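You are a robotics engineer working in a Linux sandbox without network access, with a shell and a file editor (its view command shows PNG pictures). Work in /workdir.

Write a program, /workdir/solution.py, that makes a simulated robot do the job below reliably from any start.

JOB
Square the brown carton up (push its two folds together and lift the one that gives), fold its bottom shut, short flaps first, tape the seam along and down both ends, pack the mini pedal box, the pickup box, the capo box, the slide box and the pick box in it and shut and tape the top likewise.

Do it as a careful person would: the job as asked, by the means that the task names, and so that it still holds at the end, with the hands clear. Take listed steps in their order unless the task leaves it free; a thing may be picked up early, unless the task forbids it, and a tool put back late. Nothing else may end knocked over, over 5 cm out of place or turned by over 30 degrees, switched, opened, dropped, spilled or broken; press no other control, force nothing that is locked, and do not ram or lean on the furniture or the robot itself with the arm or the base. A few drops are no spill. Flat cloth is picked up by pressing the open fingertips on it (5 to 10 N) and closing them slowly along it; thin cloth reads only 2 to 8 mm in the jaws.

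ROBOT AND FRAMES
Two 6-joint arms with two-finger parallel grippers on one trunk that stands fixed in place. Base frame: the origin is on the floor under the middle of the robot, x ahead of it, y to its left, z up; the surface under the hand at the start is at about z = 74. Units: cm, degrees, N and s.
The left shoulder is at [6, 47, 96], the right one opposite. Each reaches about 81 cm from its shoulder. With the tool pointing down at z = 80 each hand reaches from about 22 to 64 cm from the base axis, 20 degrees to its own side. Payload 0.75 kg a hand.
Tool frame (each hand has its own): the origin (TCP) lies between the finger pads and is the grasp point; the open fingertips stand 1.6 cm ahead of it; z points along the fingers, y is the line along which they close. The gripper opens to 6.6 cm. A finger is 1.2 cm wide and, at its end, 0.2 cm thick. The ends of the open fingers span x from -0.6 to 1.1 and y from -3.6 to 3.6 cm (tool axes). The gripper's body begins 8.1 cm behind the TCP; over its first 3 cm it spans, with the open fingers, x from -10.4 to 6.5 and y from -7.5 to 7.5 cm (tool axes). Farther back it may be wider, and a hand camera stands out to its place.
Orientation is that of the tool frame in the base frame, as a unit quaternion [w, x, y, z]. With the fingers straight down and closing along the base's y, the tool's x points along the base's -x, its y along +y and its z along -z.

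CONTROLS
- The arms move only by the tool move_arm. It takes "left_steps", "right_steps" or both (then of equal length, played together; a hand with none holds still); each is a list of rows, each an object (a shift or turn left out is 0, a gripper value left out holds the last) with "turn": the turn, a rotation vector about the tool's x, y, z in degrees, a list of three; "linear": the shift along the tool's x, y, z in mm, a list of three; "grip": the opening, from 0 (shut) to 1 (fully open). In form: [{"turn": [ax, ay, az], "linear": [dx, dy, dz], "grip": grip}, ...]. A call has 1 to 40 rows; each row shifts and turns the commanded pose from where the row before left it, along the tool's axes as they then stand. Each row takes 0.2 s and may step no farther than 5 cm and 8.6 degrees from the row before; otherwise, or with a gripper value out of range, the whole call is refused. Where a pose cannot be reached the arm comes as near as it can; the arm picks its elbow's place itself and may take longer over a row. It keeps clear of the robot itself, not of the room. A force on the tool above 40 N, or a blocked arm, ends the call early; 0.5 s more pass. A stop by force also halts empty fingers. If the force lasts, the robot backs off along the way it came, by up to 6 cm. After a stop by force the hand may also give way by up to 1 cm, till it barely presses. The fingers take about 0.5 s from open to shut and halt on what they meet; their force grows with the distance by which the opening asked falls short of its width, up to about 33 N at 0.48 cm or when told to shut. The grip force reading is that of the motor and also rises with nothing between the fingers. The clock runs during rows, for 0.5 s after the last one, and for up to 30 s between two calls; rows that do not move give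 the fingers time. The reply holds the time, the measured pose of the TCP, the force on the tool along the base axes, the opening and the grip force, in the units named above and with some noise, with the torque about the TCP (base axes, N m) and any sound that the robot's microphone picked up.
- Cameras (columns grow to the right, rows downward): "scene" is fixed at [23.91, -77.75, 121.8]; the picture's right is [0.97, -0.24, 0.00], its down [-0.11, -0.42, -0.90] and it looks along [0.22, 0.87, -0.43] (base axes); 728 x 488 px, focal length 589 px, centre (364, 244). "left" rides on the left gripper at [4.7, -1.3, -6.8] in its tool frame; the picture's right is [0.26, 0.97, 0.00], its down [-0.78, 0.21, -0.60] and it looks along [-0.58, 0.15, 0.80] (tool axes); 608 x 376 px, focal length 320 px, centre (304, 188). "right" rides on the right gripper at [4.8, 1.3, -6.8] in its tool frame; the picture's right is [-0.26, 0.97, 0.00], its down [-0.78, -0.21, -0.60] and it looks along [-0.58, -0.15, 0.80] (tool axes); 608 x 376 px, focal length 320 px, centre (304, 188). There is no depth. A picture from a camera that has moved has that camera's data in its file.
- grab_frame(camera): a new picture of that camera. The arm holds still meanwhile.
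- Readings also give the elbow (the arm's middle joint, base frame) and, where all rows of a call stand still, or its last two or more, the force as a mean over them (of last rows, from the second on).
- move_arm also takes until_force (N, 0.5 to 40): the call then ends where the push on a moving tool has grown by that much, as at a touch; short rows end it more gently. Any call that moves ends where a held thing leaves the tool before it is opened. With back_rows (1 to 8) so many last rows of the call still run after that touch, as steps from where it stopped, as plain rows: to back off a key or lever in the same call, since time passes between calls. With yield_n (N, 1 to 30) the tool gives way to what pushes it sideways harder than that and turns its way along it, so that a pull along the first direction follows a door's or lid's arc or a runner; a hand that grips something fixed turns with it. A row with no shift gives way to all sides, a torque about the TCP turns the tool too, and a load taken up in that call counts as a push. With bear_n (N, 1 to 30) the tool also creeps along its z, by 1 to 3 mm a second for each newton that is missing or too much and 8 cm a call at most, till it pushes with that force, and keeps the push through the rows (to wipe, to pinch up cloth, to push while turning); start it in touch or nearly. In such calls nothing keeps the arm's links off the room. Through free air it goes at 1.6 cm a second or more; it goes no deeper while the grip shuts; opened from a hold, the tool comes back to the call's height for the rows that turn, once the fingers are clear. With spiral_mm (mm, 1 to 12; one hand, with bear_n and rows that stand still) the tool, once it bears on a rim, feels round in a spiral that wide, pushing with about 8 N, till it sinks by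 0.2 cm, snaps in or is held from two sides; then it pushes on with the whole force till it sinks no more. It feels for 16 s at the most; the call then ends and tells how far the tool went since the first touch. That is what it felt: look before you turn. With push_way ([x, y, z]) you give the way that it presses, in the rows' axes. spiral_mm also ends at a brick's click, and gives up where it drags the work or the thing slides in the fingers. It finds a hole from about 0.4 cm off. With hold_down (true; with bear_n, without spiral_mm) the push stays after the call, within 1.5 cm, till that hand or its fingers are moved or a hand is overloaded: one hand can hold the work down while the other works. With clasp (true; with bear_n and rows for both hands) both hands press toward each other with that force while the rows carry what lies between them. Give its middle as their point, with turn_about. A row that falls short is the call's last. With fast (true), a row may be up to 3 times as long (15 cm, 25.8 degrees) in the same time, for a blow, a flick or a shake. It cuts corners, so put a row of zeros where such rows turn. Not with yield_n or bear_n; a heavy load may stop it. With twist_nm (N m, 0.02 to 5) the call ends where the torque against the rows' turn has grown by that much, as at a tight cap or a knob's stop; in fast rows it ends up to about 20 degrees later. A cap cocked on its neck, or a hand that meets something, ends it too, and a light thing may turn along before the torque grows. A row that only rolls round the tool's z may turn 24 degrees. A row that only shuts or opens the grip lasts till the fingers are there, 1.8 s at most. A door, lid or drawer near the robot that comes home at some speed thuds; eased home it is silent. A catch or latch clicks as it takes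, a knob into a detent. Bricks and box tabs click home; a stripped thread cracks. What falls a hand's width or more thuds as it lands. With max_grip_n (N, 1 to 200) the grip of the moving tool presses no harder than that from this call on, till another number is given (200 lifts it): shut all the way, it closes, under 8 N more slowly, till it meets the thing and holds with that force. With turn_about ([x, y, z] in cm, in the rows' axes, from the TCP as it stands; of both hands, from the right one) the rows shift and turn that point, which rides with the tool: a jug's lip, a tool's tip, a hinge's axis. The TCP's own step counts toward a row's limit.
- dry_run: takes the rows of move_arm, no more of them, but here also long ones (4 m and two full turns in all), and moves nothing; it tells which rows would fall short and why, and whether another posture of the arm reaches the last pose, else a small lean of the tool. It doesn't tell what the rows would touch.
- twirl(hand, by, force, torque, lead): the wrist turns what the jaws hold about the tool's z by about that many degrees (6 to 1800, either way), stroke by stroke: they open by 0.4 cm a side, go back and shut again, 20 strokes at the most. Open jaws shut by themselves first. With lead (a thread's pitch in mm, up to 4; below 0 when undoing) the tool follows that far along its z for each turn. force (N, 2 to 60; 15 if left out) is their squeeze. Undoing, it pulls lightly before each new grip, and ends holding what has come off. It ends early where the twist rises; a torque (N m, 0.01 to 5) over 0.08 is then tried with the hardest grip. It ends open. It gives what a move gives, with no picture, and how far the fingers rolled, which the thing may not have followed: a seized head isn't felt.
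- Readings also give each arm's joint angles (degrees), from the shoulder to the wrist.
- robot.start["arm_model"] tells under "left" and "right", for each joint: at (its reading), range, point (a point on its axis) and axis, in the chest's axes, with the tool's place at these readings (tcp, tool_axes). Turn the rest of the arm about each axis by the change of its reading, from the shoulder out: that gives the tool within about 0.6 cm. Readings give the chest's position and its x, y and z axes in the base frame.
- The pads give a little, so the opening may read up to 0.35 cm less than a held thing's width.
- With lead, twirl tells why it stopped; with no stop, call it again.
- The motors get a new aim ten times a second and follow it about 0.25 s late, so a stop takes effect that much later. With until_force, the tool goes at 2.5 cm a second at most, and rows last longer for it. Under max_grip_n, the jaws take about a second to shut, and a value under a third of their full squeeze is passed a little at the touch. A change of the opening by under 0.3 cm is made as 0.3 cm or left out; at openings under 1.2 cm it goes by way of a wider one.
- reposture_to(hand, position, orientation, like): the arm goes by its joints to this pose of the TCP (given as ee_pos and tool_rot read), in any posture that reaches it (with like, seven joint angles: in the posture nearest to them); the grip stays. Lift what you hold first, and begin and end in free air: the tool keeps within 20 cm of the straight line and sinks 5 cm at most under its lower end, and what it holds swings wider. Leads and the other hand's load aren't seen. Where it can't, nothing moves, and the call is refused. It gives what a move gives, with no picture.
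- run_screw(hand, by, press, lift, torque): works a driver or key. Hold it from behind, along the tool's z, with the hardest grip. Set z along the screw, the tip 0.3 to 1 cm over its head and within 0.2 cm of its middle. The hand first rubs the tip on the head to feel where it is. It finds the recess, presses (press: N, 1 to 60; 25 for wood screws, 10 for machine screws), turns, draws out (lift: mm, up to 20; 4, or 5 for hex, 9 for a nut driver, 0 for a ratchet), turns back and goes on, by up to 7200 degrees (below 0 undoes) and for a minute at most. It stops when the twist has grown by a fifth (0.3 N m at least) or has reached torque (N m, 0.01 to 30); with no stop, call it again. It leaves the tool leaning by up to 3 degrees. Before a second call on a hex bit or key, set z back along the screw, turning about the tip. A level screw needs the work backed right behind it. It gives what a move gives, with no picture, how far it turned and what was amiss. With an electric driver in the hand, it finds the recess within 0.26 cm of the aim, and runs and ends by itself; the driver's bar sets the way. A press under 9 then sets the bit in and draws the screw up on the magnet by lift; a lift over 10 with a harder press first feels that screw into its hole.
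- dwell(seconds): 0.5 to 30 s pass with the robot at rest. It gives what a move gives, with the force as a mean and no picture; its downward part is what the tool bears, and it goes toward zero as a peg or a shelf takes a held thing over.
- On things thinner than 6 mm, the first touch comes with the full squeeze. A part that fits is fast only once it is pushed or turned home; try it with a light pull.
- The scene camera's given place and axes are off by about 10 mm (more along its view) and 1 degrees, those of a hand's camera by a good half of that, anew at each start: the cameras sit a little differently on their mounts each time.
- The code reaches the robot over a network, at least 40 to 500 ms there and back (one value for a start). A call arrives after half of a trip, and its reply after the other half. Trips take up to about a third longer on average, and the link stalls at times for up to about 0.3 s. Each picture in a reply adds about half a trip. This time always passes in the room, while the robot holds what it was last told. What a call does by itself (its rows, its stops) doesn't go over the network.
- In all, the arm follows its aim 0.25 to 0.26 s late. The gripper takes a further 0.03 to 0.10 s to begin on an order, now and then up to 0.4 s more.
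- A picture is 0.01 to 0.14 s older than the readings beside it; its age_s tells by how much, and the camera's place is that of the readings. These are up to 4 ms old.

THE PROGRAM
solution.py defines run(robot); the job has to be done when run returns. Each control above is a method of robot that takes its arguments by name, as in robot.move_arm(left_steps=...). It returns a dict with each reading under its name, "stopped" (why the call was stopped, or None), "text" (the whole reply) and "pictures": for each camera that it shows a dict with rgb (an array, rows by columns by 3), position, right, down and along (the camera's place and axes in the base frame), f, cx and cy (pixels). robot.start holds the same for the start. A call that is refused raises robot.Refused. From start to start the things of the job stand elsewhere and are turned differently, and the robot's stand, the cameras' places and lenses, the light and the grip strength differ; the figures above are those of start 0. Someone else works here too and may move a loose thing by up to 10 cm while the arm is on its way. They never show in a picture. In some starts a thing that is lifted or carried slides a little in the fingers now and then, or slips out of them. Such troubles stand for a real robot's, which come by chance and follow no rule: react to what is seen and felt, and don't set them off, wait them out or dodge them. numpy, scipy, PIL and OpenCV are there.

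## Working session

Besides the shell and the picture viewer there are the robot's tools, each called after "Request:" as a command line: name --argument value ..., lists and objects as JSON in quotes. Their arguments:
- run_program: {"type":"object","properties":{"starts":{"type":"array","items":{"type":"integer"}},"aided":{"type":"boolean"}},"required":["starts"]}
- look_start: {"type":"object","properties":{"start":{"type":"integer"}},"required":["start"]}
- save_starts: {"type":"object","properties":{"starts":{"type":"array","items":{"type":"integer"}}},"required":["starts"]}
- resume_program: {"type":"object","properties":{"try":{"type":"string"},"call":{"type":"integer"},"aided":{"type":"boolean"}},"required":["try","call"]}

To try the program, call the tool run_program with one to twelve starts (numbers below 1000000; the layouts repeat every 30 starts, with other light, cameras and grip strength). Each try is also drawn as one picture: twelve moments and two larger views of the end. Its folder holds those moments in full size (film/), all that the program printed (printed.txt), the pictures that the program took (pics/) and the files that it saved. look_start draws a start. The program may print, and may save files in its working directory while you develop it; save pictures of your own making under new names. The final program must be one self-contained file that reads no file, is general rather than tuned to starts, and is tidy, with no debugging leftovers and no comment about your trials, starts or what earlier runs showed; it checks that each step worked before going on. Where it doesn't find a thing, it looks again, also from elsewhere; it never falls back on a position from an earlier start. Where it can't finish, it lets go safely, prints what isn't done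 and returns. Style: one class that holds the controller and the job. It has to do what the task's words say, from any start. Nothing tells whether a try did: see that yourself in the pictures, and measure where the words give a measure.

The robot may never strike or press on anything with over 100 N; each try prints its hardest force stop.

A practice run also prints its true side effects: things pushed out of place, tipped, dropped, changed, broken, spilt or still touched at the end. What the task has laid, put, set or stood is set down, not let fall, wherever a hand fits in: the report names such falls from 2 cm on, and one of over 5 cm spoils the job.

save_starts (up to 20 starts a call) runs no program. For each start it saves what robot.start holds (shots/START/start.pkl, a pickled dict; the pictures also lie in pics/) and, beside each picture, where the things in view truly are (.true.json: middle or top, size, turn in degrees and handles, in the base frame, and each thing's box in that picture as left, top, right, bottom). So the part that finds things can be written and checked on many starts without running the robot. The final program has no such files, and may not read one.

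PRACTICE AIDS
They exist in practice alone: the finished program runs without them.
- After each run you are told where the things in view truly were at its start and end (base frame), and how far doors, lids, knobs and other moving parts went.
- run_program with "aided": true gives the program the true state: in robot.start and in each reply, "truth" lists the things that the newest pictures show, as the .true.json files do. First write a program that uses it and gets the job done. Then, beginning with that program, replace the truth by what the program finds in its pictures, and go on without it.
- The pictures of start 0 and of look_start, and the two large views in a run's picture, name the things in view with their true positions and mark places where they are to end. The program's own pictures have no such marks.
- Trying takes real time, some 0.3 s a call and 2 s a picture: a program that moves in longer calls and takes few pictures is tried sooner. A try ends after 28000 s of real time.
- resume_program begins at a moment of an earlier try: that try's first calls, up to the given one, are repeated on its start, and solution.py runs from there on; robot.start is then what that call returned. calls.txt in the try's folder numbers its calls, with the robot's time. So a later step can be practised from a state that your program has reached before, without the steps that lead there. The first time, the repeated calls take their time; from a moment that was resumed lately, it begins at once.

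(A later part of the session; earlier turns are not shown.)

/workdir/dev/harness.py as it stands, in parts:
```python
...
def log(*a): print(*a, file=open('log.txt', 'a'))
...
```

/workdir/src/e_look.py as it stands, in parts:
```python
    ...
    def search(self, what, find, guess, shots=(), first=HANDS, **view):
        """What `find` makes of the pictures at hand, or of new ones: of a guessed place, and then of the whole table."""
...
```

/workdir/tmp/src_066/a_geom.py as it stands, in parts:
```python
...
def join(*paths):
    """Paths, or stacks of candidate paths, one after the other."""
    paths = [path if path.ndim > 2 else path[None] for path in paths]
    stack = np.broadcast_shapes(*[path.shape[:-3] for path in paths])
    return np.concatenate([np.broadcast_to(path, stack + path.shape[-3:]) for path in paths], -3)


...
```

Request:
run_program --starts '[78,72,81,76,82,68,61,65]' --aided true

```text
start 78: the program ran to its end; ended at 1253 s after 535 calls; force stops 0; side effects: none; picture: runs/067_start78/film.png
truly, at the start (base frame, cm): mini pedal box middle [41.1, -1.5, 76.6], turned 124.0 degrees; brown carton inside top [27.5, -29.3, 82.3], turned -107.0 degrees; pickup box middle [33.3, 10.1, 76.0], turned 124.0 degrees; capo box middle [50.4, 1.1, 75.6], turned 122.0 degrees; slide box middle [44.4, 10.1, 76.0], turned 122.0 degrees; pick box middle [38.9, 18.3, 75.4], turned 125.0 degrees; brown carton left top flap middle [41.0, -30.2, 74.8], turned to 0.0 degrees (shut 90.0, open 0.0); brown carton left wall middle [32.6, -27.7, 74.8], turned to 2.0 degrees (shut 90.0, open 0.0); brown carton front top flap middle [40.5, -33.2, 74.2], turned to 0.0 degrees (shut 90.0, open 0.0); brown carton left bottom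 flap middle [24.2, -25.2, 74.8], turned to 0.0 degrees (shut 90.0, open 0.0); carton leaflet middle [63.6, -35.1, 87.3], turned -92.0 degrees; brown carton front bottom flap middle [23.0, -28.0, 74.2], turned to 0.0 degrees (shut 90.0, open 0.0); brown carton back top flap middle [35.8, -48.5, 75.1], turned to 0.0 degrees (shut 90.0, open 0.0); brown carton back wall middle [27.1, -45.9, 75.1], turned to 178.0 degrees (shut 90.0, open 0.0); brown carton right top flap middle [34.6, -51.3, 74.5], turned to -0.0 degrees (shut 90.0, open 0.0); brown carton right wall middle [26.2, -48.8, 74.5], turned to 2.0 degrees (shut 90.0, open 0.0)
truly, at the end (base frame, cm): brown carton middle [40.6, -13.4, 79.2], turned -46.0 degrees; brown carton right top flap middle [39.7, -24.3, 83.9], turned to 90.0 degrees (shut 90.0, open 0.0); brown carton back top flap middle [31.9, -22.1, 84.3], turned to 90.1 degrees (shut 90.0, open 0.0); brown carton back wall middle [29.0, -24.9, 79.2], turned to 90.9 degrees (shut 90.0, open 0.0); brown carton right wall middle [42.6, -27.2, 79.2], turned to 89.1 degrees (shut 90.0, open 0.0); brown carton front top flap middle [37.7, -16.2, 84.3], turned to 90.3 degrees (shut 90.0, open 0.0); brown carton left top flap middle [29.9, -14.0, 83.9], turned to 90.0 degrees (shut 90.0, open 0.0); brown carton back bottom flap middle [31.9, -22.1, 74.2], turned to 90.0 degrees (shut 90.0, open 0.0); carton leaflet middle [63.6, -35.1, 87.3], turned -92.0 degrees; brown carton left wall middle [27.0, -11.1, 79.2], turned to 89.1 degrees (shut 90.0, open 0.0); red tape gun middle [38.9, -68.1, 76.9], turned -1.0 degrees
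truly, parts that move: brown carton left top flap turns from 90 (shut) to 0 (open) degrees: 0 at the start, -0.2 to 125.5 on the way, 90 at the end; brown carton left wall turns from 90 (shut) to 0 (open) degrees: 2 at the start, 2 to 135 on the way, 89.1 at the end; brown carton front top flap turns from 90 (shut) to 0 (open) degrees: 0 at the start, -10.5 to 90.5 on the way, 90.3 at the end; brown carton left bottom flap turns from 90 (shut) to 0 (open) degrees: 0 at the start, 0 to 141.1 on the way, 89.7 at the end; brown carton front bottom flap turns from 90 (shut) to 0 (open) degrees: 0 at the start, -1.2 to 90.7 on the way, 90 at the end; brown carton back top flap turns from 90 (shut) to 0 (open) degrees: 0 at the start, -82 to 90.6 on the way, 90.1 at the end; brown carton back wall turns from 90 (shut) to 0 (open) degrees: 178 at the start, 45 to 178 on the way, 90.9 at the end; brown carton right top flap turns from 90 (shut) to 0 (open) degrees: -0 at the start, -0.7 to 136.9 on the way, 90 at the end
While trying to tape the bottom: what the right hand held has slipped out.
  tape ...............|
  tape ...............|
  tape ...............|
  tape ###############|
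While trying to pack the mini pedal box: the mini pedal box seems to have moved.
While trying to pack the capo box: the right arm cannot follow its path.
  tape2 ###############|
The carton is packed and taped shut.
['home:532'] end 1253 s, real 1598, cpu 177

start 72: the program ran to its end; ended at 1991 s after 792 calls; force stops 0; side effects: none; picture: runs/067_start72/film.png
truly, at the start (base frame, cm): brown carton middle [42.4, -23.2, 74.2], turned -91.0 degrees; mini pedal box middle [54.4, 17.9, 76.6], turned -114.0 degrees; brown carton inside top [37.9, -23.1, 82.3], turned -91.0 degrees; pickup box middle [48.6, 5.1, 76.0], turned -114.0 degrees; capo box middle [47.2, 24.4, 75.6], turned -116.0 degrees; slide box middle [42.8, 14.5, 76.0], turned -116.0 degrees; pick box middle [38.7, 5.6, 75.4], turned -113.0 degrees; brown carton left wall middle [42.4, -20.2, 74.8], turned to 2.0 degrees (shut 90.0, open 0.0); brown carton left bottom flap middle [33.7, -20.0, 74.8], turned to 0.0 degrees (shut 90.0, open 0.0); brown carton front bottom flap middle [33.3, -23.0, 74.2], turned to 0.0 degrees (shut 90.0, open 0.0); brown carton left top flap middle [51.2, -20.3, 74.8], turned to 0.0 degrees (shut 90.0, open 0.0); brown carton front top flap middle [51.5, -23.4, 74.2], turned to 0.0 degrees (shut 90.0, open 0.0); brown carton back wall middle [42.1, -39.2, 75.1], turned to 178.0 degrees (shut 90.0, open 0.0); blue order tray middle [47.2, 13.2, 74.6], turned 156.0 degrees; brown carton back bottom flap middle [32.9, -39.0, 75.1], turned to 0.0 degrees (shut 90.0, open 0.0); brown carton back top flap middle [51.2, -39.3, 75.1], turned to 0.0 degrees (shut 90.0, open 0.0)
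truly, at the end (base frame, cm): brown carton middle [30.1, -14.4, 79.2], turned 142.0 degrees; brown carton left top flap middle [40.8, -12.2, 83.9], turned to 90.0 degrees (shut 90.0, open 0.0); brown carton front top flap middle [32.6, -11.1, 84.3], turned to 90.2 degrees (shut 90.0, open 0.0); brown carton left wall middle [44.0, -14.7, 79.2], turned to 89.8 degrees (shut 90.0, open 0.0); brown carton back top flap middle [37.6, -4.6, 84.3], turned to 90.3 degrees (shut 90.0, open 0.0); red tape gun middle [43.9, -63.7, 76.9], turned -1.0 degrees; carton leaflet middle [68.0, -31.0, 87.3], turned -90.0 degrees; brown carton right top flap middle [29.5, -3.5, 83.9], turned to 90.0 degrees (shut 90.0, open 0.0); brown carton front bottom flap middle [32.6, -11.1, 74.2], turned to 90.0 degrees (shut 90.0, open 0.0); blue order tray middle [48.1, 14.8, 74.6], turned 153.0 degrees
truly, parts that move: brown carton left wall turns from 90 (shut) to 0 (open) degrees: 2 at the start, 2 to 135.1 on the way, 89.8 at the end; brown carton left bottom flap turns from 90 (shut) to 0 (open) degrees: 0 at the start, 0 to 152.5 on the way, 89.8 at the end; brown carton front bottom flap turns from 90 (shut) to 0 (open) degrees: 0 at the start, 0 to 91 on the way, 90 at the end; brown carton left top flap turns from 90 (shut) to 0 (open) degrees: 0 at the start, 0 to 136.9 on the way, 90 at the end; brown carton front top flap turns from 90 (shut) to 0 (open) degrees: 0 at the start, -84.6 to 90.8 on the way, 90.2 at the end; brown carton back wall turns from 90 (shut) to 0 (open) degrees: 178 at the start, 45 to 178 on the way, 90.2 at the end; brown carton back bottom flap turns from 90 (shut) to 0 (open) degrees: 0 at the start, -4.7 to 90.8 on the way, 90.1 at the end; brown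 carton back top flap turns from 90 (shut) to 0 (open) degrees: 0 at the start, -6.8 to 90.8 on the way, 90.3 at the end
  tape  ..##########  |
  tape ...############|
  tape ...############|
  tape ###############|
While trying to pack the mini pedal box: what the right hand held has slipped out.
While trying to pack the capo box: the capo box is not between the fingers.
While trying to pack the capo box: what the right hand held has slipped out.
While trying to tape the top: the roller does not meet the carton where it should.
  tape2 ###............|
  tape2 ###............|
  tape2 ###............|
While trying to tape the top: the roller does not meet the carton where it should.
  tape2 ###............|
  tape2 ###............|
  tape2 ###............|
While trying to tape the top: the carton seems to have moved.
  tape2 ###............|
  tape2 ###............|
  tape2 ###............|
While trying to tape the top: the roller does not meet the carton where it should.
  tape2 ###............|
  tape2 ###............|
  tape2 ###............|
  tape2 ...............|
  tape2 ############# #|
  tape2 ###############|
The carton is packed and taped shut.
['home:789'] end 1991 s, real 2886, cpu 253

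start 81: the program ran to its end; ended at 1495 s after 551 calls; force stops 0; side effects: none; picture: runs/067_start81/film.png
truly, at the start (base frame, cm): mini pedal box middle [49.6, 20.9, 76.6], turned 154.0 degrees; brown carton inside top [29.6, -3.4, 82.3], turned -78.0 degrees; pickup box middle [37.0, 26.9, 76.0], turned 154.0 degrees; capo box middle [56.3, 27.9, 75.6], turned 152.0 degrees; slide box middle [46.6, 32.5, 76.0], turned 152.0 degrees; pick box middle [37.7, 36.7, 75.4], turned 155.0 degrees; brown carton left wall middle [33.3, 0.5, 74.8], turned to 2.0 degrees (shut 90.0, open 0.0); brown carton left top flap middle [41.9, 2.3, 74.8], turned to 0.0 degrees (shut 90.0, open 0.0); brown carton front top flap middle [42.9, -0.6, 74.2], turned to 0.0 degrees (shut 90.0, open 0.0); brown carton left bottom flap middle [24.8, -1.3, 74.8], turned to 0.0 degrees (shut 90.0, open 0.0); brown carton front bottom flap middle [25.0, -4.4, 74.2], turned to 0.0 degrees (shut 90.0, open 0.0); brown carton back wall middle [37.2, -18.1, 75.1], turned to 178.0 degrees (shut 90.0, open 0.0); brown carton back top flap middle [46.2, -16.2, 75.1], turned to 0.0 degrees (shut 90.0, open 0.0); brown carton back bottom flap middle [28.3, -20.0, 75.1], turned to 0.0 degrees (shut 90.0, open 0.0); carton leaflet middle [61.7, -10.8, 87.3], turned -88.0 degrees; blue order tray middle [45.1, 28.1, 74.6], turned 64.0 degrees
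truly, at the end (base frame, cm): brown carton middle [29.4, -18.2, 79.2], turned 135.0 degrees; brown carton left top flap middle [40.2, -17.4, 83.9], turned to 90.0 degrees (shut 90.0, open 0.0); red tape gun middle [38.7, -43.4, 76.9], turned 14.0 degrees; brown carton front top flap middle [32.3, -15.3, 84.3], turned to 90.2 degrees (shut 90.0, open 0.0); brown carton left wall middle [43.1, -20.2, 79.2], turned to 89.5 degrees (shut 90.0, open 0.0); brown carton back top flap middle [38.0, -9.4, 84.3], turned to 90.3 degrees (shut 90.0, open 0.0); blue order tray middle [45.1, 28.1, 74.6], turned 65.0 degrees; brown carton right top flap middle [30.1, -7.3, 83.9], turned to 90.0 degrees (shut 90.0, open 0.0); brown carton back wall middle [40.9, -6.5, 79.2], turned to 90.5 degrees (shut 90.0, open 0.0); brown carton right wall middle [27.2, -4.5, 79.2], turned to 89.5 degrees (shut 90.0, open 0.0)
truly, parts that move: brown carton left wall turns from 90 (shut) to 0 (open) degrees: 2 at the start, 2 to 135 on the way, 89.5 at the end; brown carton left top flap turns from 90 (shut) to 0 (open) degrees: 0 at the start, 0 to 136.9 on the way, 90 at the end; brown carton front top flap turns from 90 (shut) to 0 (open) degrees: 0 at the start, -83.5 to 90.7 on the way, 90.2 at the end; brown carton left bottom flap turns from 90 (shut) to 0 (open) degrees: 0 at the start, 0 to 153.4 on the way, 89.7 at the end; brown carton front bottom flap turns from 90 (shut) to 0 (open) degrees: 0 at the start, 0 to 91.7 on the way, 90 at the end; brown carton back wall turns from 90 (shut) to 0 (open) degrees: 178 at the start, 45 to 178 on the way, 90.5 at the end; brown carton back top flap turns from 90 (shut) to 0 (open) degrees: 0 at the start, -4.9 to 90.8 on the way, 90.3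 at the end; brown carton back bottom flap turns from 90 (shut) to 0 (open) degrees: 0 at the start, -5.5 to 91.6 on the way, 90 at the end
  tape ###############|
  tape2 ...............|
  tape2 ...............|
  tape2 ...............|
  tape2 #############  |
  tape2 ###############|
The carton is packed and taped shut.
['home:548'] end 1494 s, real 1783, cpu 166

start 76: the program ran to its end; ended at 2860 s after 1048 calls; force stops 0; side effects: none; picture: runs/067_start76/film.png
truly, at the start (base frame, cm): mini pedal box middle [35.8, 25.4, 76.6], turned -12.0 degrees; brown carton inside top [25.8, -14.2, 82.3], turned -74.0 degrees; pickup box middle [49.5, 22.6, 76.0], turned -12.0 degrees; capo box middle [31.0, 17.0, 75.6], turned -14.0 degrees; slide box middle [41.6, 14.8, 76.0], turned -14.0 degrees; pick box middle [51.2, 12.8, 75.4], turned -11.0 degrees; brown carton left wall middle [29.3, -10.1, 74.8], turned to 2.0 degrees (shut 90.0, open 0.0); brown carton left top flap middle [37.7, -7.7, 74.8], turned to 0.0 degrees (shut 90.0, open 0.0); blue order tray middle [41.9, 19.4, 74.6], turned -102.0 degrees; brown carton front top flap middle [38.9, -10.5, 74.2], turned to 0.0 degrees (shut 90.0, open 0.0); brown carton left bottom flap middle [20.8, -12.5, 74.8], turned to 0.0 degrees (shut 90.0, open 0.0); brown carton back wall middle [34.4, -28.4, 75.1], turned to 178.0 degrees (shut 90.0, open 0.0); brown carton back top flap middle [43.2, -25.9, 75.1], turned to 0.0 degrees (shut 90.0, open 0.0); brown carton back bottom flap middle [25.6, -30.9, 75.1], turned to 0.0 degrees (shut 90.0, open 0.0); brown carton right wall middle [35.2, -31.3, 74.5], turned to 2.0 degrees (shut 90.0, open 0.0); brown carton right top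 flap middle [43.6, -28.9, 74.5], turned to -0.0 degrees (shut 90.0, open 0.0)
truly, at the end (base frame, cm): brown carton middle [29.6, -19.8, 79.2], turned 128.0 degrees; pickup box middle [38.3, -21.2, 76.3], turned -143.0 degrees; pick box middle [34.6, -15.7, 82.2], turned -144.0 degrees; brown carton front top flap middle [32.2, -17.9, 86.8], turned to 52.8 degrees (shut 90.0, open 0.0); brown carton left top flap middle [40.3, -20.4, 84.1], turned to 87.8 degrees (shut 90.0, open 0.0); brown carton left wall middle [42.9, -23.6, 79.3], turned to 89.3 degrees (shut 90.0, open 0.0); brown carton back top flap middle [39.9, -11.7, 86.8], turned to 52.8 degrees (shut 90.0, open 0.0); brown carton right top flap middle [31.7, -9.1, 84.1], turned to 87.8 degrees (shut 90.0, open 0.0); blue order tray middle [41.9, 19.4, 74.6], turned -102.0 degrees; brown carton back wall middle [42.5, -9.7, 79.3], turned to 90.7 degrees (shut 90.0, open 0.0); carton leaflet middle [61.7, -17.2, 87.3], turned -90.0 degrees; red tape gun middle [43.7, -64.9, 76.9], turned -4.0 degrees; brown carton right wall middle [29.2, -5.9, 79.3], turned to 89.3 degrees (shut 90.0, open 0.0)
truly, parts that move: brown carton left wall turns from 90 (shut) to 0 (open) degrees: 2 at the start, 2 to 135 on the way, 89.3 at the end; brown carton left top flap turns from 90 (shut) to 0 (open) degrees: 0 at the start, 0 to 136.9 on the way, 87.8 at the end; brown carton front top flap turns from 90 (shut) to 0 (open) degrees: 0 at the start, -83.6 to 90.6 on the way, 52.8 at the end; brown carton left bottom flap turns from 90 (shut) to 0 (open) degrees: 0 at the start, 0 to 151.3 on the way, 89.7 at the end; brown carton back wall turns from 90 (shut) to 0 (open) degrees: 178 at the start, 45 to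 178 on the way, 90.7 at the end; brown carton back top flap turns from 90 (shut) to 0 (open) degrees: 0 at the start, -4.4 to 90.6 on the way, 52.8 at the end; brown carton back bottom flap turns from 90 (shut) to 0 (open) degrees: 0 at the start, -5.4 to 91.6 on the way, 89.9 at the end; brown carton right wall turns from 90 (shut) to 0 (open) degrees: 2 at the start, 2 to 135.1 on the way, 89.3 at the end
  tape .............  |
  tape .............. |
  tape .............. |
  tape ###############|
While trying to pack the pick box: the pick box is not between the fingers.
While trying to raise the long flap again: the right arm cannot follow its path.
While trying to raise the long flap again: the right arm cannot follow its path.
  tape2 ...............|
  tape2 ...............|
  tape2 ...............|
  tape2 ...............|
  tape2 ...............|
  tape2 ...............|
  tape2 ...............|
  tape2 ...............|
  tape2 ...............|
  tape2 ...............|
  tape2 ...............|
  tape2 ...............|
  tape2 ...............|
  tape2 ...............|
  tape2 ...............|
  tape2 ...............|
  tape2 .......#.......|
  tape2 ...............|
  tape2 ...............|
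  tape2 ...............|
  tape2 ...............|
  tape2 ......#........|
  tape2 .......#.......|
  tape2 ...............|
  tape2 ...............|
  tape2 ...............|
  tape2 ...............|
  tape2 ...............|
  tape2 ...............|
  tape2 ...............|
  tape2 ......#........|
  tape2 .......#.......|
  tape2 ...............|
  tape2 ...............|
  tape2 .......#.......|
  tape2 ...............|
Giving up, as 12 tries to tape the top were in vain. Not done: tape the top; put the tape gun back
['tape2:529'] end 2860 s, real 4067, cpu 362

start 82: the program ran to its end; ended at 1189 s after 512 calls; force stops 0; side effects: none; picture: runs/067_start82/film.png
truly, at the start (base frame, cm): brown carton middle [38.9, -19.7, 74.2], turned -106.0 degrees; mini pedal box middle [61.2, 15.9, 76.6], turned -124.0 degrees; brown carton inside top [34.6, -18.5, 82.3], turned -106.0 degrees; pickup box middle [53.3, 4.4, 76.0], turned -124.0 degrees; capo box middle [55.3, 23.6, 75.6], turned -126.0 degrees; slide box middle [49.2, 14.7, 76.0], turned -126.0 degrees; pick box middle [43.7, 6.6, 75.4], turned -123.0 degrees; brown carton left bottom flap middle [31.3, -14.4, 74.8], turned to 0.0 degrees (shut 90.0, open 0.0); brown carton front bottom flap middle [30.1, -17.2, 74.2], turned to 0.0 degrees (shut 90.0, open 0.0); brown carton left wall middle [39.7, -16.8, 74.8], turned to 2.0 degrees (shut 90.0, open 0.0); brown carton left top flap middle [48.1, -19.2, 74.8], turned to 0.0 degrees (shut 90.0, open 0.0); brown carton front top flap middle [47.6, -22.2, 74.2], turned to 0.0 degrees (shut 90.0, open 0.0); brown carton back bottom flap middle [25.7, -32.6, 75.1], turned to 0.0 degrees (shut 90.0, open 0.0); brown carton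 back wall middle [34.5, -35.1, 75.1], turned to 178.0 degrees (shut 90.0, open 0.0); brown carton right bottom flap middle [25.2, -35.6, 74.5], turned to -0.0 degrees (shut 90.0, open 0.0); blue order tray middle [53.4, 12.6, 74.6], turned 146.0 degrees
truly, at the end (base frame, cm): brown carton middle [32.6, -19.7, 79.2], turned 140.0 degrees; brown carton front top flap middle [35.2, -16.6, 84.3], turned to 90.2 degrees (shut 90.0, open 0.0); brown carton left top flap middle [43.3, -18.1, 83.9], turned to 90.0 degrees (shut 90.0, open 0.0); brown carton left wall middle [46.4, -20.7, 79.2], turned to 89.5 degrees (shut 90.0, open 0.0); brown carton back top flap middle [40.5, -10.3, 84.3], turned to 90.3 degrees (shut 90.0, open 0.0); brown carton right top flap middle [32.5, -8.8, 83.9], turned to 90.0 degrees (shut 90.0, open 0.0); carton leaflet middle [66.5, -32.4, 87.3], turned -91.0 degrees; red tape gun middle [42.0, -63.4, 76.9], turned 2.0 degrees; brown carton back wall middle [43.1, -7.2, 79.2], turned to 90.5 degrees (shut 90.0, open 0.0); brown carton right wall middle [29.4, -6.2, 79.2], turned to 89.5 degrees (shut 90.0, open 0.0)
truly, parts that move: brown carton left bottom flap turns from 90 (shut) to 0 (open) degrees: 0 at the start, 0 to 153.8 on the way, 89.7 at the end; brown carton front bottom flap turns from 90 (shut) to 0 (open) degrees: 0 at the start, 0 to 90.5 on the way, 90.1 at the end; brown carton left wall turns from 90 (shut) to 0 (open) degrees: 2 at the start, 2 to 135.1 on the way, 89.5 at the end; brown carton left top flap turns from 90 (shut) to 0 (open) degrees: 0 at the start, 0 to 136.9 on the way, 90 at the end; brown carton front top flap turns from 90 (shut) to 0 (open) degrees: 0 at the start, -84.8 to 90.7 on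 the way, 90.2 at the end; brown carton back bottom flap turns from 90 (shut) to 0 (open) degrees: 0 at the start, -4.8 to 90.5 on the way, 90.1 at the end; brown carton back wall turns from 90 (shut) to 0 (open) degrees: 178 at the start, 45 to 178 on the way, 90.5 at the end; brown carton right bottom flap turns from 90 (shut) to 0 (open) degrees: -0 at the start, -0 to 142.9 on the way, 89.8 at the end
  tape #############  |
  tape ###############|
While trying to pack the slide box: the slide box is not between the fingers.
  tape2 #########....##|
  tape2 ###############|
The carton is packed and taped shut.
['home:509'] end 1189 s, real 1498, cpu 156

start 68: the program ran to its end; ended at 1281 s after 530 calls; force stops 0; side effects: none; picture: runs/067_start68/film.png
truly, at the start (base frame, cm): mini pedal box middle [32.4, 26.2, 76.6], turned 76.0 degrees; brown carton inside top [30.5, -4.0, 82.3], turned -90.0 degrees; pickup box middle [35.8, 39.8, 76.0], turned 76.0 degrees; capo box middle [40.6, 21.1, 75.6], turned 74.0 degrees; slide box middle [43.2, 31.6, 76.0], turned 74.0 degrees; pick box middle [45.6, 41.1, 75.4], turned 77.0 degrees; blue order tray middle [38.6, 32.1, 74.6], turned -14.0 degrees; brown carton left bottom flap middle [26.3, -1.0, 74.8], turned to 0.0 degrees (shut 90.0, open 0.0); brown carton left wall middle [35.0, -1.0, 74.8], turned to 2.0 degrees (shut 90.0, open 0.0); brown carton front bottom flap middle [25.9, -4.0, 74.2], turned to 0.0 degrees (shut 90.0, open 0.0); brown carton left top flap middle [43.7, -1.0, 74.8], turned to 0.0 degrees (shut 90.0, open 0.0); brown carton front top flap middle [44.1, -4.0, 74.2], turned to 0.0 degrees (shut 90.0, open 0.0); brown carton back bottom flap middle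 [25.9, -20.0, 75.1], turned to 0.0 degrees (shut 90.0, open 0.0); brown carton back wall middle [35.0, -20.0, 75.1], turned to 178.0 degrees (shut 90.0, open 0.0); brown carton right bottom flap middle [26.3, -23.0, 74.5], turned to -0.0 degrees (shut 90.0, open 0.0); brown carton right wall middle [35.0, -23.0, 74.5], turned to 2.0 degrees (shut 90.0, open 0.0)
truly, at the end (base frame, cm): brown carton middle [30.6, -19.8, 79.2], turned 140.0 degrees; brown carton front top flap middle [33.2, -16.7, 84.3], turned to 90.2 degrees (shut 90.0, open 0.0); brown carton left top flap middle [41.3, -18.1, 83.9], turned to 90.0 degrees (shut 90.0, open 0.0); red tape gun middle [38.0, -38.9, 76.9], turned 0.0 degrees; blue order tray middle [38.6, 32.1, 74.6], turned -14.0 degrees; brown carton left wall middle [44.4, -20.7, 79.2], turned to 89.5 degrees (shut 90.0, open 0.0); brown carton back top flap middle [38.5, -10.3, 84.3], turned to 90.3 degrees (shut 90.0, open 0.0); brown carton right top flap middle [30.4, -8.9, 83.9], turned to 90.0 degrees (shut 90.0, open 0.0); brown carton front bottom flap middle [33.2, -16.7, 74.2], turned to 90.0 degrees (shut 90.0, open 0.0); brown carton back wall middle [41.1, -7.2, 79.2], turned to 90.5 degrees (shut 90.0, open 0.0); brown carton right wall middle [27.3, -6.3, 79.2], turned to 89.5 degrees (shut 90.0, open 0.0)
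truly, parts that move: brown carton left bottom flap turns from 90 (shut) to 0 (open) degrees: 0 at the start, 0 to 151.4 on the way, 89.7 at the end; brown carton left wall turns from 90 (shut) to 0 (open) degrees: 2 at the start, 2 to 135 on the way, 89.5 at the end; brown carton front bottom flap turns from 90 (shut) to 0 (open) degrees: 0 at the start, 0 to 90.9 on the way, 90 at the end; brown carton left top flap turns from 90 (shut) to 0 (open) degrees: 0 at the start, 0 to 136.8 on the way, 90 at the end; brown carton front top flap turns from 90 (shut) to 0 (open) degrees: 0 at the start, -83.7 to 90.6 on the way, 90.2 at the end; brown carton back bottom flap turns from 90 (shut) to 0 (open) degrees: 0 at the start, -5.4 to 91.1 on the way, 90.1 at the end; brown carton back wall turns from 90 (shut) to 0 (open) degrees: 178 at the start, 45 to 178 on the way, 90.5 at the end; brown carton right bottom flap turns from 90 (shut) to 0 (open) degrees: -0 at the start, -0 to 137.3 on the way, 89.7 at the end
  tape #############  |
  tape ###############|
While trying to pack the slide box: the slide box is not between the fingers.
  tape2 ############.##|
  tape2 ###############|
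The carton is packed and taped shut.
['home:527'] end 1280 s, real 1507, cpu 159

start 61: the program ran to its end; ended at 1313 s after 498 calls; force stops 0; side effects: none; picture: runs/067_start61/film.png
truly, at the start (base frame, cm): brown carton middle [42.2, -12.5, 74.2], turned -77.0 degrees; mini pedal box middle [52.8, 34.1, 76.6], turned -14.0 degrees; brown carton inside top [37.8, -13.5, 82.3], turned -77.0 degrees; pickup box middle [66.3, 30.6, 76.0], turned -14.0 degrees; capo box middle [47.6, 25.9, 75.6], turned -16.0 degrees; slide box middle [58.1, 23.2, 76.0], turned -16.0 degrees; pick box middle [67.6, 20.8, 75.4], turned -13.0 degrees; brown carton left bottom flap middle [33.0, -11.6, 74.8], turned to 0.0 degrees (shut 90.0, open 0.0); brown carton front bottom flap middle [33.3, -14.6, 74.2], turned to 0.0 degrees (shut 90.0, open 0.0); brown carton left wall middle [41.5, -9.6, 74.8], turned to 2.0 degrees (shut 90.0, open 0.0); brown carton left top flap middle [50.0, -7.5, 74.8], turned to 0.0 degrees (shut 90.0, open 0.0); brown carton back bottom flap middle [37.0, -30.2, 75.1], turned to 0.0 degrees (shut 90.0, open 0.0); brown carton front top flap middle [51.1, -10.4, 74.2], turned to 0.0 degrees (shut 90.0, open 0.0); brown carton back wall middle [45.9, -28.0, 75.1], turned to 178.0 degrees (shut 90.0, open 0.0); brown carton right bottom flap middle [38.1, -33.0, 74.5], turned to -0.0 degrees (shut 90.0, open 0.0); blue order tray middle [58.6, 27.8, 74.6], turned -104.0 degrees
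truly, at the end (base frame, cm): brown carton middle [33.0, -19.9, 79.2], turned 140.0 degrees; brown carton front top flap middle [35.6, -16.8, 84.3], turned to 90.2 degrees (shut 90.0, open 0.0); brown carton left top flap middle [43.7, -18.3, 83.9], turned to 90.0 degrees (shut 90.0, open 0.0); red tape gun middle [46.0, -48.3, 76.9], turned 11.0 degrees; brown carton left wall middle [46.8, -20.9, 79.2], turned to 89.5 degrees (shut 90.0, open 0.0); brown carton back top flap middle [40.9, -10.5, 84.3], turned to 90.3 degrees (shut 90.0, open 0.0); brown carton right top flap middle [32.8, -9.0, 83.9], turned to 90.0 degrees (shut 90.0, open 0.0); brown carton front bottom flap middle [35.6, -16.8, 74.2], turned to 90.0 degrees (shut 90.0, open 0.0); brown carton right wall middle [29.7, -6.4, 79.2], turned to 89.5 degrees (shut 90.0, open 0.0); blue order tray middle [58.6, 27.8, 74.6], turned -104.0 degrees
truly, parts that move: brown carton left bottom flap turns from 90 (shut) to 0 (open) degrees: 0 at the start, 0 to 152.5 on the way, 89.7 at the end; brown carton front bottom flap turns from 90 (shut) to 0 (open) degrees: 0 at the start, 0 to 92.1 on the way, 90 at the end; brown carton left wall turns from 90 (shut) to 0 (open) degrees: 2 at the start, 2 to 135 on the way, 89.5 at the end; brown carton left top flap turns from 90 (shut) to 0 (open) degrees: 0 at the start, 0 to 136.9 on the way, 90 at the end; brown carton back bottom flap turns from 90 (shut) to 0 (open) degrees: 0 at the start, -6 to 92 on the way, 90 at the end; brown carton front top flap turns from 90 (shut) to 0 (open) degrees: 0 at the start, -84.1 to 90.7 on the way, 90.2 at the end; brown carton back wall turns from 90 (shut) to 0 (open) degrees: 178 at the start, 45 to 178 on the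 way, 90.5 at the end; brown carton right bottom flap turns from 90 (shut) to 0 (open) degrees: -0 at the start, -0 to 142.7 on the way, 89.8 at the end
  tape ###############|
  tape2 ...............|
  tape2 ###############|
The carton is packed and taped shut.
['home:495'] end 1313 s, real 1561, cpu 148

start 65: the program ran to its end; ended at 1235 s after 511 calls; force stops 0; side effects: none; picture: runs/067_start65/film.png
truly, at the start (base frame, cm): brown carton middle [41.8, -1.7, 74.2], turned -94.0 degrees; mini pedal box middle [35.1, 27.7, 76.6], turned 12.0 degrees; brown carton inside top [37.3, -1.4, 82.3], turned -94.0 degrees; pickup box middle [48.8, 30.5, 76.0], turned 12.0 degrees; capo box middle [34.0, 18.0, 75.6], turned 10.0 degrees; slide box middle [44.6, 20.3, 76.0], turned 10.0 degrees; pick box middle [54.2, 22.3, 75.4], turned 13.0 degrees; brown carton back bottom flap middle [31.6, -17.0, 75.1], turned to 0.0 degrees (shut 90.0, open 0.0); brown carton front bottom flap middle [32.7, -1.1, 74.2], turned to 0.0 degrees (shut 90.0, open 0.0); brown carton back wall middle [40.7, -17.6, 75.1], turned to 178.0 degrees (shut 90.0, open 0.0); brown carton left bottom flap middle [33.2, 1.9, 74.8], turned to 0.0 degrees (shut 90.0, open 0.0); brown carton left wall middle [42.0, 1.3, 74.8], turned to 2.0 degrees (shut 90.0, open 0.0); brown carton right bottom flap middle [31.8, -20.0, 74.5], turned to -0.0 degrees (shut 90.0, open 0.0); brown carton right wall middle [40.5, -20.7, 74.5], turned to 2.0 degrees (shut 90.0, open 0.0); brown carton back top flap middle [49.8, -18.2, 75.1], turned to 0.0 degrees (shut 90.0, open 0.0); brown carton front top flap middle [50.9, -2.3, 74.2], turned to 0.0 degrees (shut 90.0, open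 0.0)
truly, at the end (base frame, cm): brown carton middle [32.2, -19.5, 79.2], turned 140.0 degrees; brown carton front top flap middle [34.9, -16.4, 84.3], turned to 90.3 degrees (shut 90.0, open 0.0); brown carton left top flap middle [42.9, -17.8, 83.9], turned to 90.0 degrees (shut 90.0, open 0.0); red tape gun middle [41.3, -46.3, 76.9], turned 12.0 degrees; brown carton left wall middle [46.0, -20.4, 79.2], turned to 89.5 degrees (shut 90.0, open 0.0); brown carton back top flap middle [40.1, -10.0, 84.3], turned to 90.3 degrees (shut 90.0, open 0.0); brown carton right top flap middle [32.1, -8.6, 83.9], turned to 90.0 degrees (shut 90.0, open 0.0); blue order tray middle [43.0, 24.6, 74.6], turned -78.0 degrees; brown carton front bottom flap middle [34.9, -16.4, 74.2], turned to 90.0 degrees (shut 90.0, open 0.0); brown carton back wall middle [42.7, -6.9, 79.2], turned to 90.5 degrees (shut 90.0, open 0.0); brown carton right wall middle [29.0, -5.9, 79.2], turned to 89.5 degrees (shut 90.0, open 0.0)
truly, parts that move: brown carton back bottom flap turns from 90 (shut) to 0 (open) degrees: 0 at the start, -7.1 to 90.5 on the way, 90.1 at the end; brown carton front bottom flap turns from 90 (shut) to 0 (open) degrees: 0 at the start, 0 to 90.5 on the way, 90 at the end; brown carton back wall turns from 90 (shut) to 0 (open) degrees: 178 at the start, 45 to 178 on the way, 90.5 at the end; brown carton left bottom flap turns from 90 (shut) to 0 (open) degrees: 0 at the start, 0 to 153.3 on the way, 89.7 at the end; brown carton left wall turns from 90 (shut) to 0 (open) degrees: 2 at the start, 2 to 135 on the way, 89.5 at the end; brown carton right bottom flap turns from 90 (shut) to 0 (open) degrees: -0 at the start, -0 to 142.9 on the way, 89.8 at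 the end; brown carton right wall turns from 90 (shut) to 0 (open) degrees: 2 at the start, 2 to 135 on the way, 89.5 at the end; brown carton back top flap turns from 90 (shut) to 0 (open) degrees: 0 at the start, -6.1 to 90.9 on the way, 90.3 at the end
  tape ############## |
  tape ###############|
  tape2 ##########...##|
  tape2 ###############|
The carton is packed and taped shut.
['home:508'] end 1235 s, real 1473, cpu 154
```

```bash
cd /workdir; cat > tmp/tp.py <<'E'
import re,sys,glob
for d in sys.argv[1:]:
    out=''
    for l in open(f'/workdir/runs/{d}/log.txt'):
        w=l.split()
        if len(w)<3 or not w[1].startswith('tape'): continue
        if w[2]=='grip': out+=f'\n{d[-2:]} {w[0]:>4} {w[1][4:] or "1"} '+re.sub(r' +',' ',' '.join(w[3:])).replace('[ ','[')[:52]+' '
        if w[2]=='check': out+=w[-1] if w[-1].startswith('(') else ''
        if w[2]=='felt': out+=' %.1f'%float(w[3])
        if w[2]=='roll': out+=('r' if 'rip' in l else '')+('S' if 'snap' in l else '')+('|' if re.search(r'roll \[(10.96|-13.46|13.06)',l) else '')
        if w[2]=='cells': out=out.split(' =>')[0] if False else out; last=l.split('cells ')[1][:15]; out=re.sub(r' =>.{15}$','',out)+' =>'+last
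        if w[2]=='WITHDRAW': out+=' W'
    print(out,end='')
print()
E
python3 tmp/tp.py 067_start{78,72,81,82,68,61,65} 066_start{60,33,50}; python3 tmp/tp.py 067_start76 | head -7
```

```text
 W =>...............
78  145 1 [-5.7 -1.7 -0.5] phi51.1 [-4.7 -1. -0.5] phi51.6 2.1 (0.6,0.5,0.0,1)| 1.2 0.6 0.5r 0.3r|r| 0.1r 0.0r -0.2 -0.0r -0.7 -0.0r -0.0r 0.1| -0.9r -0.3r -0.2 -0.2S =>###############
78  490 2 [-6. -1.3 -0.3] phi51.8 [-4.9 -1. -0.4] phi52.7 2.18 (0.4,0.5,-0.0,1)|r 1.0 0.7 0.4rS 0.0r|r| 0.4| 0.1r 0.0r -0.2 -0.0r -0.7 0.0r -0.1r 0.3r| -1.2r -0.4 -0.1rS -0.1r -0.2rS =>###############
72  140 1 [-5.6 -1.6 -0.5] phi53.4 [-5.8 -1.8 -0.3] phi53.9 2. (-0.2,-0.2,0.0,-0)| 1.2 0.7 0.2r 0.5 0.1|rS| 0.4| 0.3r -0.1r -0.4 -0.1 -0.0r -1.0r -0.0 -0.1r -0.1| -1.0r -0.7 -0.4r -0.2 -0.2S =>...############
72  204 1 [-5.8 -1.9 0.1] phi56.8 [-6.1 -1.7 0.2] phi56.9 2.17 (-0.3,-0.2,0.0,-0)| 1.4 0.8 0.1r 0.0r|r| 0.4r| 0.2r -0.3r -0.3 -0.0r -0.9 0.0r 0.1r 0.3| -0.9 -0.5r -0.2r -0.2 -0.1S =>###############
72  555 2 [-5.3 -1.7 -0.3] phi53.8 [-5.4 -1.8 -0.3] phi54.2 2. (-0.3,-0.3,0.0,0)|r 1.3r 0.9 0.1rS 0.1r|r| 1.6r| 1.4r| 1.4 W =>###............
72  604 2 [-5.4 -1.8 -0.3] phi53.3 [-5.7 -1.7 -0.2] phi53.8 2. (-0.4,-0.2,0.0,-0)|r 1.2 0.8 0.1rS 0.4 0.0r|r| 1.6| 1.6| 1.6 W =>###............
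72  654 2 [-5.4 -1.5 -0.3] phi53.6 [-5.5 -1.8 -0.2] phi54.2 2. (-0.3,-0.1,0.0,-0) W =>###............
72  691 2 [-5.3 -1.8 -0.4] phi54.2 [-5.6 -1.8 -0.2] phi54.9 2. (-0.3,-0.1,0.0,-0)|r 1.3 0.7 0.0rS 0.3r|r| 1.5r| 1.5r| 1.5 W =>###............
72  739 2 [-5.5 -1.5 -0.1] phi53.8 [-5.6 -1.7 -0.1] phi54.5 2. (-0.3,-0.1,0.0,-0)|r 1.0r 0.6 0.1rS 0.1r|r| 0.5| 0.3r -0.0r -0.3 -0.0r -0.8 -0.0r 0.0r 0.3r| -1.3r -0.4 -0.2rS -0.4r -0.0r -0.0S =>###############
81  139 1 [-5.9 -1.6 -0.3] phi52.6 [-5.8 -2.3 -0.4] phi53.4 2. (-0.1,-0.4,0.0,-1)| 0.9 0.8 0.2r 0.0r|r| 0.1r -0.0r -0.2 -0.0r -0.7r 0.0r -0.2r 0.2| -1.0r -0.3r -0.2 -0.0S =>###############
81  463 2 [-6.2 -1.7 -0.2] phi55.9 [-6.2 -2.1 0. ] phi55.4 2.1  W(-0.0,-0.5,0.0,-0) =>...............
81  506 2 [-5.6 -1.9 -0.5] phi53.9 [-5.7 -2.1 -0.3] phi53.8 2. (0.0,-0.4,-0.0,-1)|r 1.0r 0.8 0.0rS 0.0r|r| 0.2r -0.1r -0.2 -0.0r -0.6r 0.0r -0.2r 0.2| -1.1r -0.3rS -0.1r -0.1S =>###############
82  138 1 [-5.5 -2. -0.2] phi55.6 [-5.6 -2.2 -0.1] phi54.8 2.1 (-0.4,-0.3,0.0,-0)| 1.1 0.6 0.1r -0.0r|r| 0.5r| 0.1r -0.2r -0.3 -0.0r -0.7 -0.0r -0.1r 0.2| -1.0r -0.3r -0.1 -0.0S =>###############
82  465 2 [-5.5 -1.9 -0.2] phi55.1 [-5.6 -2.1 -0.1] phi54.8 2. (-0.4,-0.3,0.0,-0)|r 1.1r 0.8 0.1rS 0.1r|r| 0.1r -0.1r -0.3 0.0r -0.7 -0.0r 0.0r 0.2r| -1.1r -0.5 -0.2rS -0.2r -0.1S =>###############
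68  138 1 [-5.7 -2. -0.2] phi54.5 [-5.5 -2.1 -0.3] phi54.8 2.1 (0.1,-0.2,0.0,-1)| 1.1 0.8 0.1r 0.0r|r| 0.5| 0.2r -0.3r -0.4 -0.1 0.0r -0.8 -0.0r 0.3r 0.1r| -1.2r -0.6 -0.2r 0.1 0.1S =>###############
68  482 2 [-5.4 -1.7 -0.1] phi54.7 [-5.1 -2.1 -0.2] phi54.7 2. (0.1,-0.4,0.0,-0)|r 1.3r 0.8 0.1rS 0.0r|r| 0.4r| 0.3r -0.2r -0.3 -0.1r -0.8 -0.0r 0.1r 0.1r| -1.2r -0.6 -0.4rS 0.1r 0.1S =>###############
61  132 1 [-6. -1.8 -0.1] phi51.4 [-5.3 -1.9 -0.3] phi53.3 2.1 (0.3,-0.3,0.0,-0)| 1.3 0.8 0.6r 0.1r|r| 0.4| 0.3r -0.1r -0.3 -0.0r -0.7 -0.0r -0.0r 0.3r| -1.1r -0.2r -0.1 -0.2S =>###############
61  451 2 [-5.7 -1.7 -0.2] phi52.4 [-5.2 -1.9 -0.2] phi54.2 2. (0.1,-0.2,0.0,-0)|r 1.0 0.6 -0.0rS 0.0r|r| 0.4| 0.2r 0.1r -0.2 -0.0r -0.7r -0.0r 0.1r 0.3r| -1.1r -0.4 -0.4rS -0.3r 0.0S =>###############
65  138 1 [-5.5 -1.8 -0.2] phi53.2 [-5.4 -2.1 -0.1] phi54.0 2. (-0.1,-0.5,0.0,-1)| 1.2 0.8 0.1r -0.0r|r| 0.5r| 0.4| 0.0r -0.3r -0.4 -0.0 -0.1r -0.8 -0.1r -0.1r 0.3| -1.1r -0.4 -0.1r -0.2 -0.2S =>###############
65  463 2 [-5.8 -1.6 -0.2] phi53.3 [-5.7 -2. -0.2] phi54.3 2.1 (-0.1,-0.4,0.0,-1)|r 0.9r 0.8 0.2rS 0.0r|r| 0.4| 0.1r 0.1r -0.3 -0.0r -0.8r -0.0r 0.1r 0.1r| -1.1r -0.5 -0.4rS -0.3r 0.0S =>###############
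60  129 1 [-5.6 -1.8 -0.3] phi55.0 [-5.8 -1.6 -0.3] phi54.9 2. (-0.7,-0.0,0.0,0)| 1.0 0.7 0.5r 0.1r|r| 0.3r -0.0r -0.3 -0.1r -0.7 -0.0r -0.2r 0.1| -1.0r -0.2r -0.1 -0.0S =>###############
60  454 2 [-5.9 -1.6 -0.4] phi53.7 [-5.9 -1.6 -0.3] phi53.7 2. (-0.7,0.0,0.0,0)|r 0.9 0.7 0.3rS 0.0r|r| 0.3r -0.0r -0.2 -0.0r -0.6r -0.0r -0.4 0.1r -0.1| -1.1r -0.2r -0.1rS -0.1S =>###############
33  139 1 [-5.4 -1.5 -0.3] phi55.7 [-5.6 -2.6 -0.2] phi55.4 2. (-0.2,-0.8,0.0,-1)| 0.8 0.7 0.2r 0.0r|r| 0.5r| 0.2r -0.3r -0.4 -0.0 -0.0r -0.8 -0.0r -0.1r 0.2r| -1.1r -0.2r -0.1 -0.0S =>###############
33  475 2 [-5.5 -1.5 -0.4] phi55.4 [-5.7 -2.5 -0.3] phi54.6 2. (-0.2,-0.8,0.0,-1)|r 1.0 0.7 0.0rS -0.0r|r| 0.3r 0.0r -0.2 -0.0r -0.6 -0.0r -0.3r 0.1| -1.1r -0.3r -0.2rS -0.1S =>###############
50  130 1 [-5.4 -1.7 -0.2] phi54.2 [-5.2 -1.6 -0.3] phi54.5 2. (-0.2,0.1,0.0,-0)| 0.8 0.6 0.4r 0.1r|r| 0.4r| 0.5| 0.0r -0.3r -0.3 -0.0r -0.8 -0.0r -0.0r 0.2r|r -0.8 -0.2r -0.2 -0.2S =>###############
50  457 2 [-5.7 -1.6 -0.3] phi54.8 [-5.4 -1.5 -0.2] phi54.7 2. (-0.1,0.0,0.0,0)|r 0.8 0.6 0.2rS 0.1r|r| 0.5| 0.2r 0.0r -0.3 -0.0r -0.7 0.0r -0.1r 0.3r| -0.9r -0.3rS -0.4 -0.2r -0.2S =>###############

76  138 1 [-6.3 -1.7 0.3] phi61.3 [-6.5 -1.8 0.3] phi60.4 2.18  W(-0.4,-0.0,0.0,-0) =>.............. 
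76  180 1 [-5.7 -1.7 -0.1] phi53.1 [-5.8 -1.8 -0.5] phi53.8 2. (-0.4,-0.1,0.0,0)| 1.0 0.9 0.1r 0.1r|r| 0.4r| 0.4| 0.1r -0.3r -0.3r -0.0r -0.9 -0.0r 0.2r 0.1| -1.1r -0.5r -0.4 -0.1 -0.0S =>###############
76  544 2 [-5.4 -1.9 -0.3] phi55.8 [-5.5 -1.8 -0.3] phi54.6 2.  W(-0.4,-0.0,0.0,0) =>...............
76  587 2 [-5.2 -2.1 -0.5] phi57.5 [-5.6 -1.8 -0.3] phi54.4 2.  W(-0.5,0.0,-0.0,-0) =>...............
76  630 2 [-5.5 -1.5 -0.5] phi55.3 [-5.6 -1.8 -0.4] phi54.2 2.  W(-0.5,0.0,-0.0,-0) =>...............
76  673 2 [-5.7 -1.6 -0. ] phi58.6 [-5.8 -1.8 0.1] phi56.7 2.1  W(-0.5,-0.0,-0.0,-0) =>...............
```

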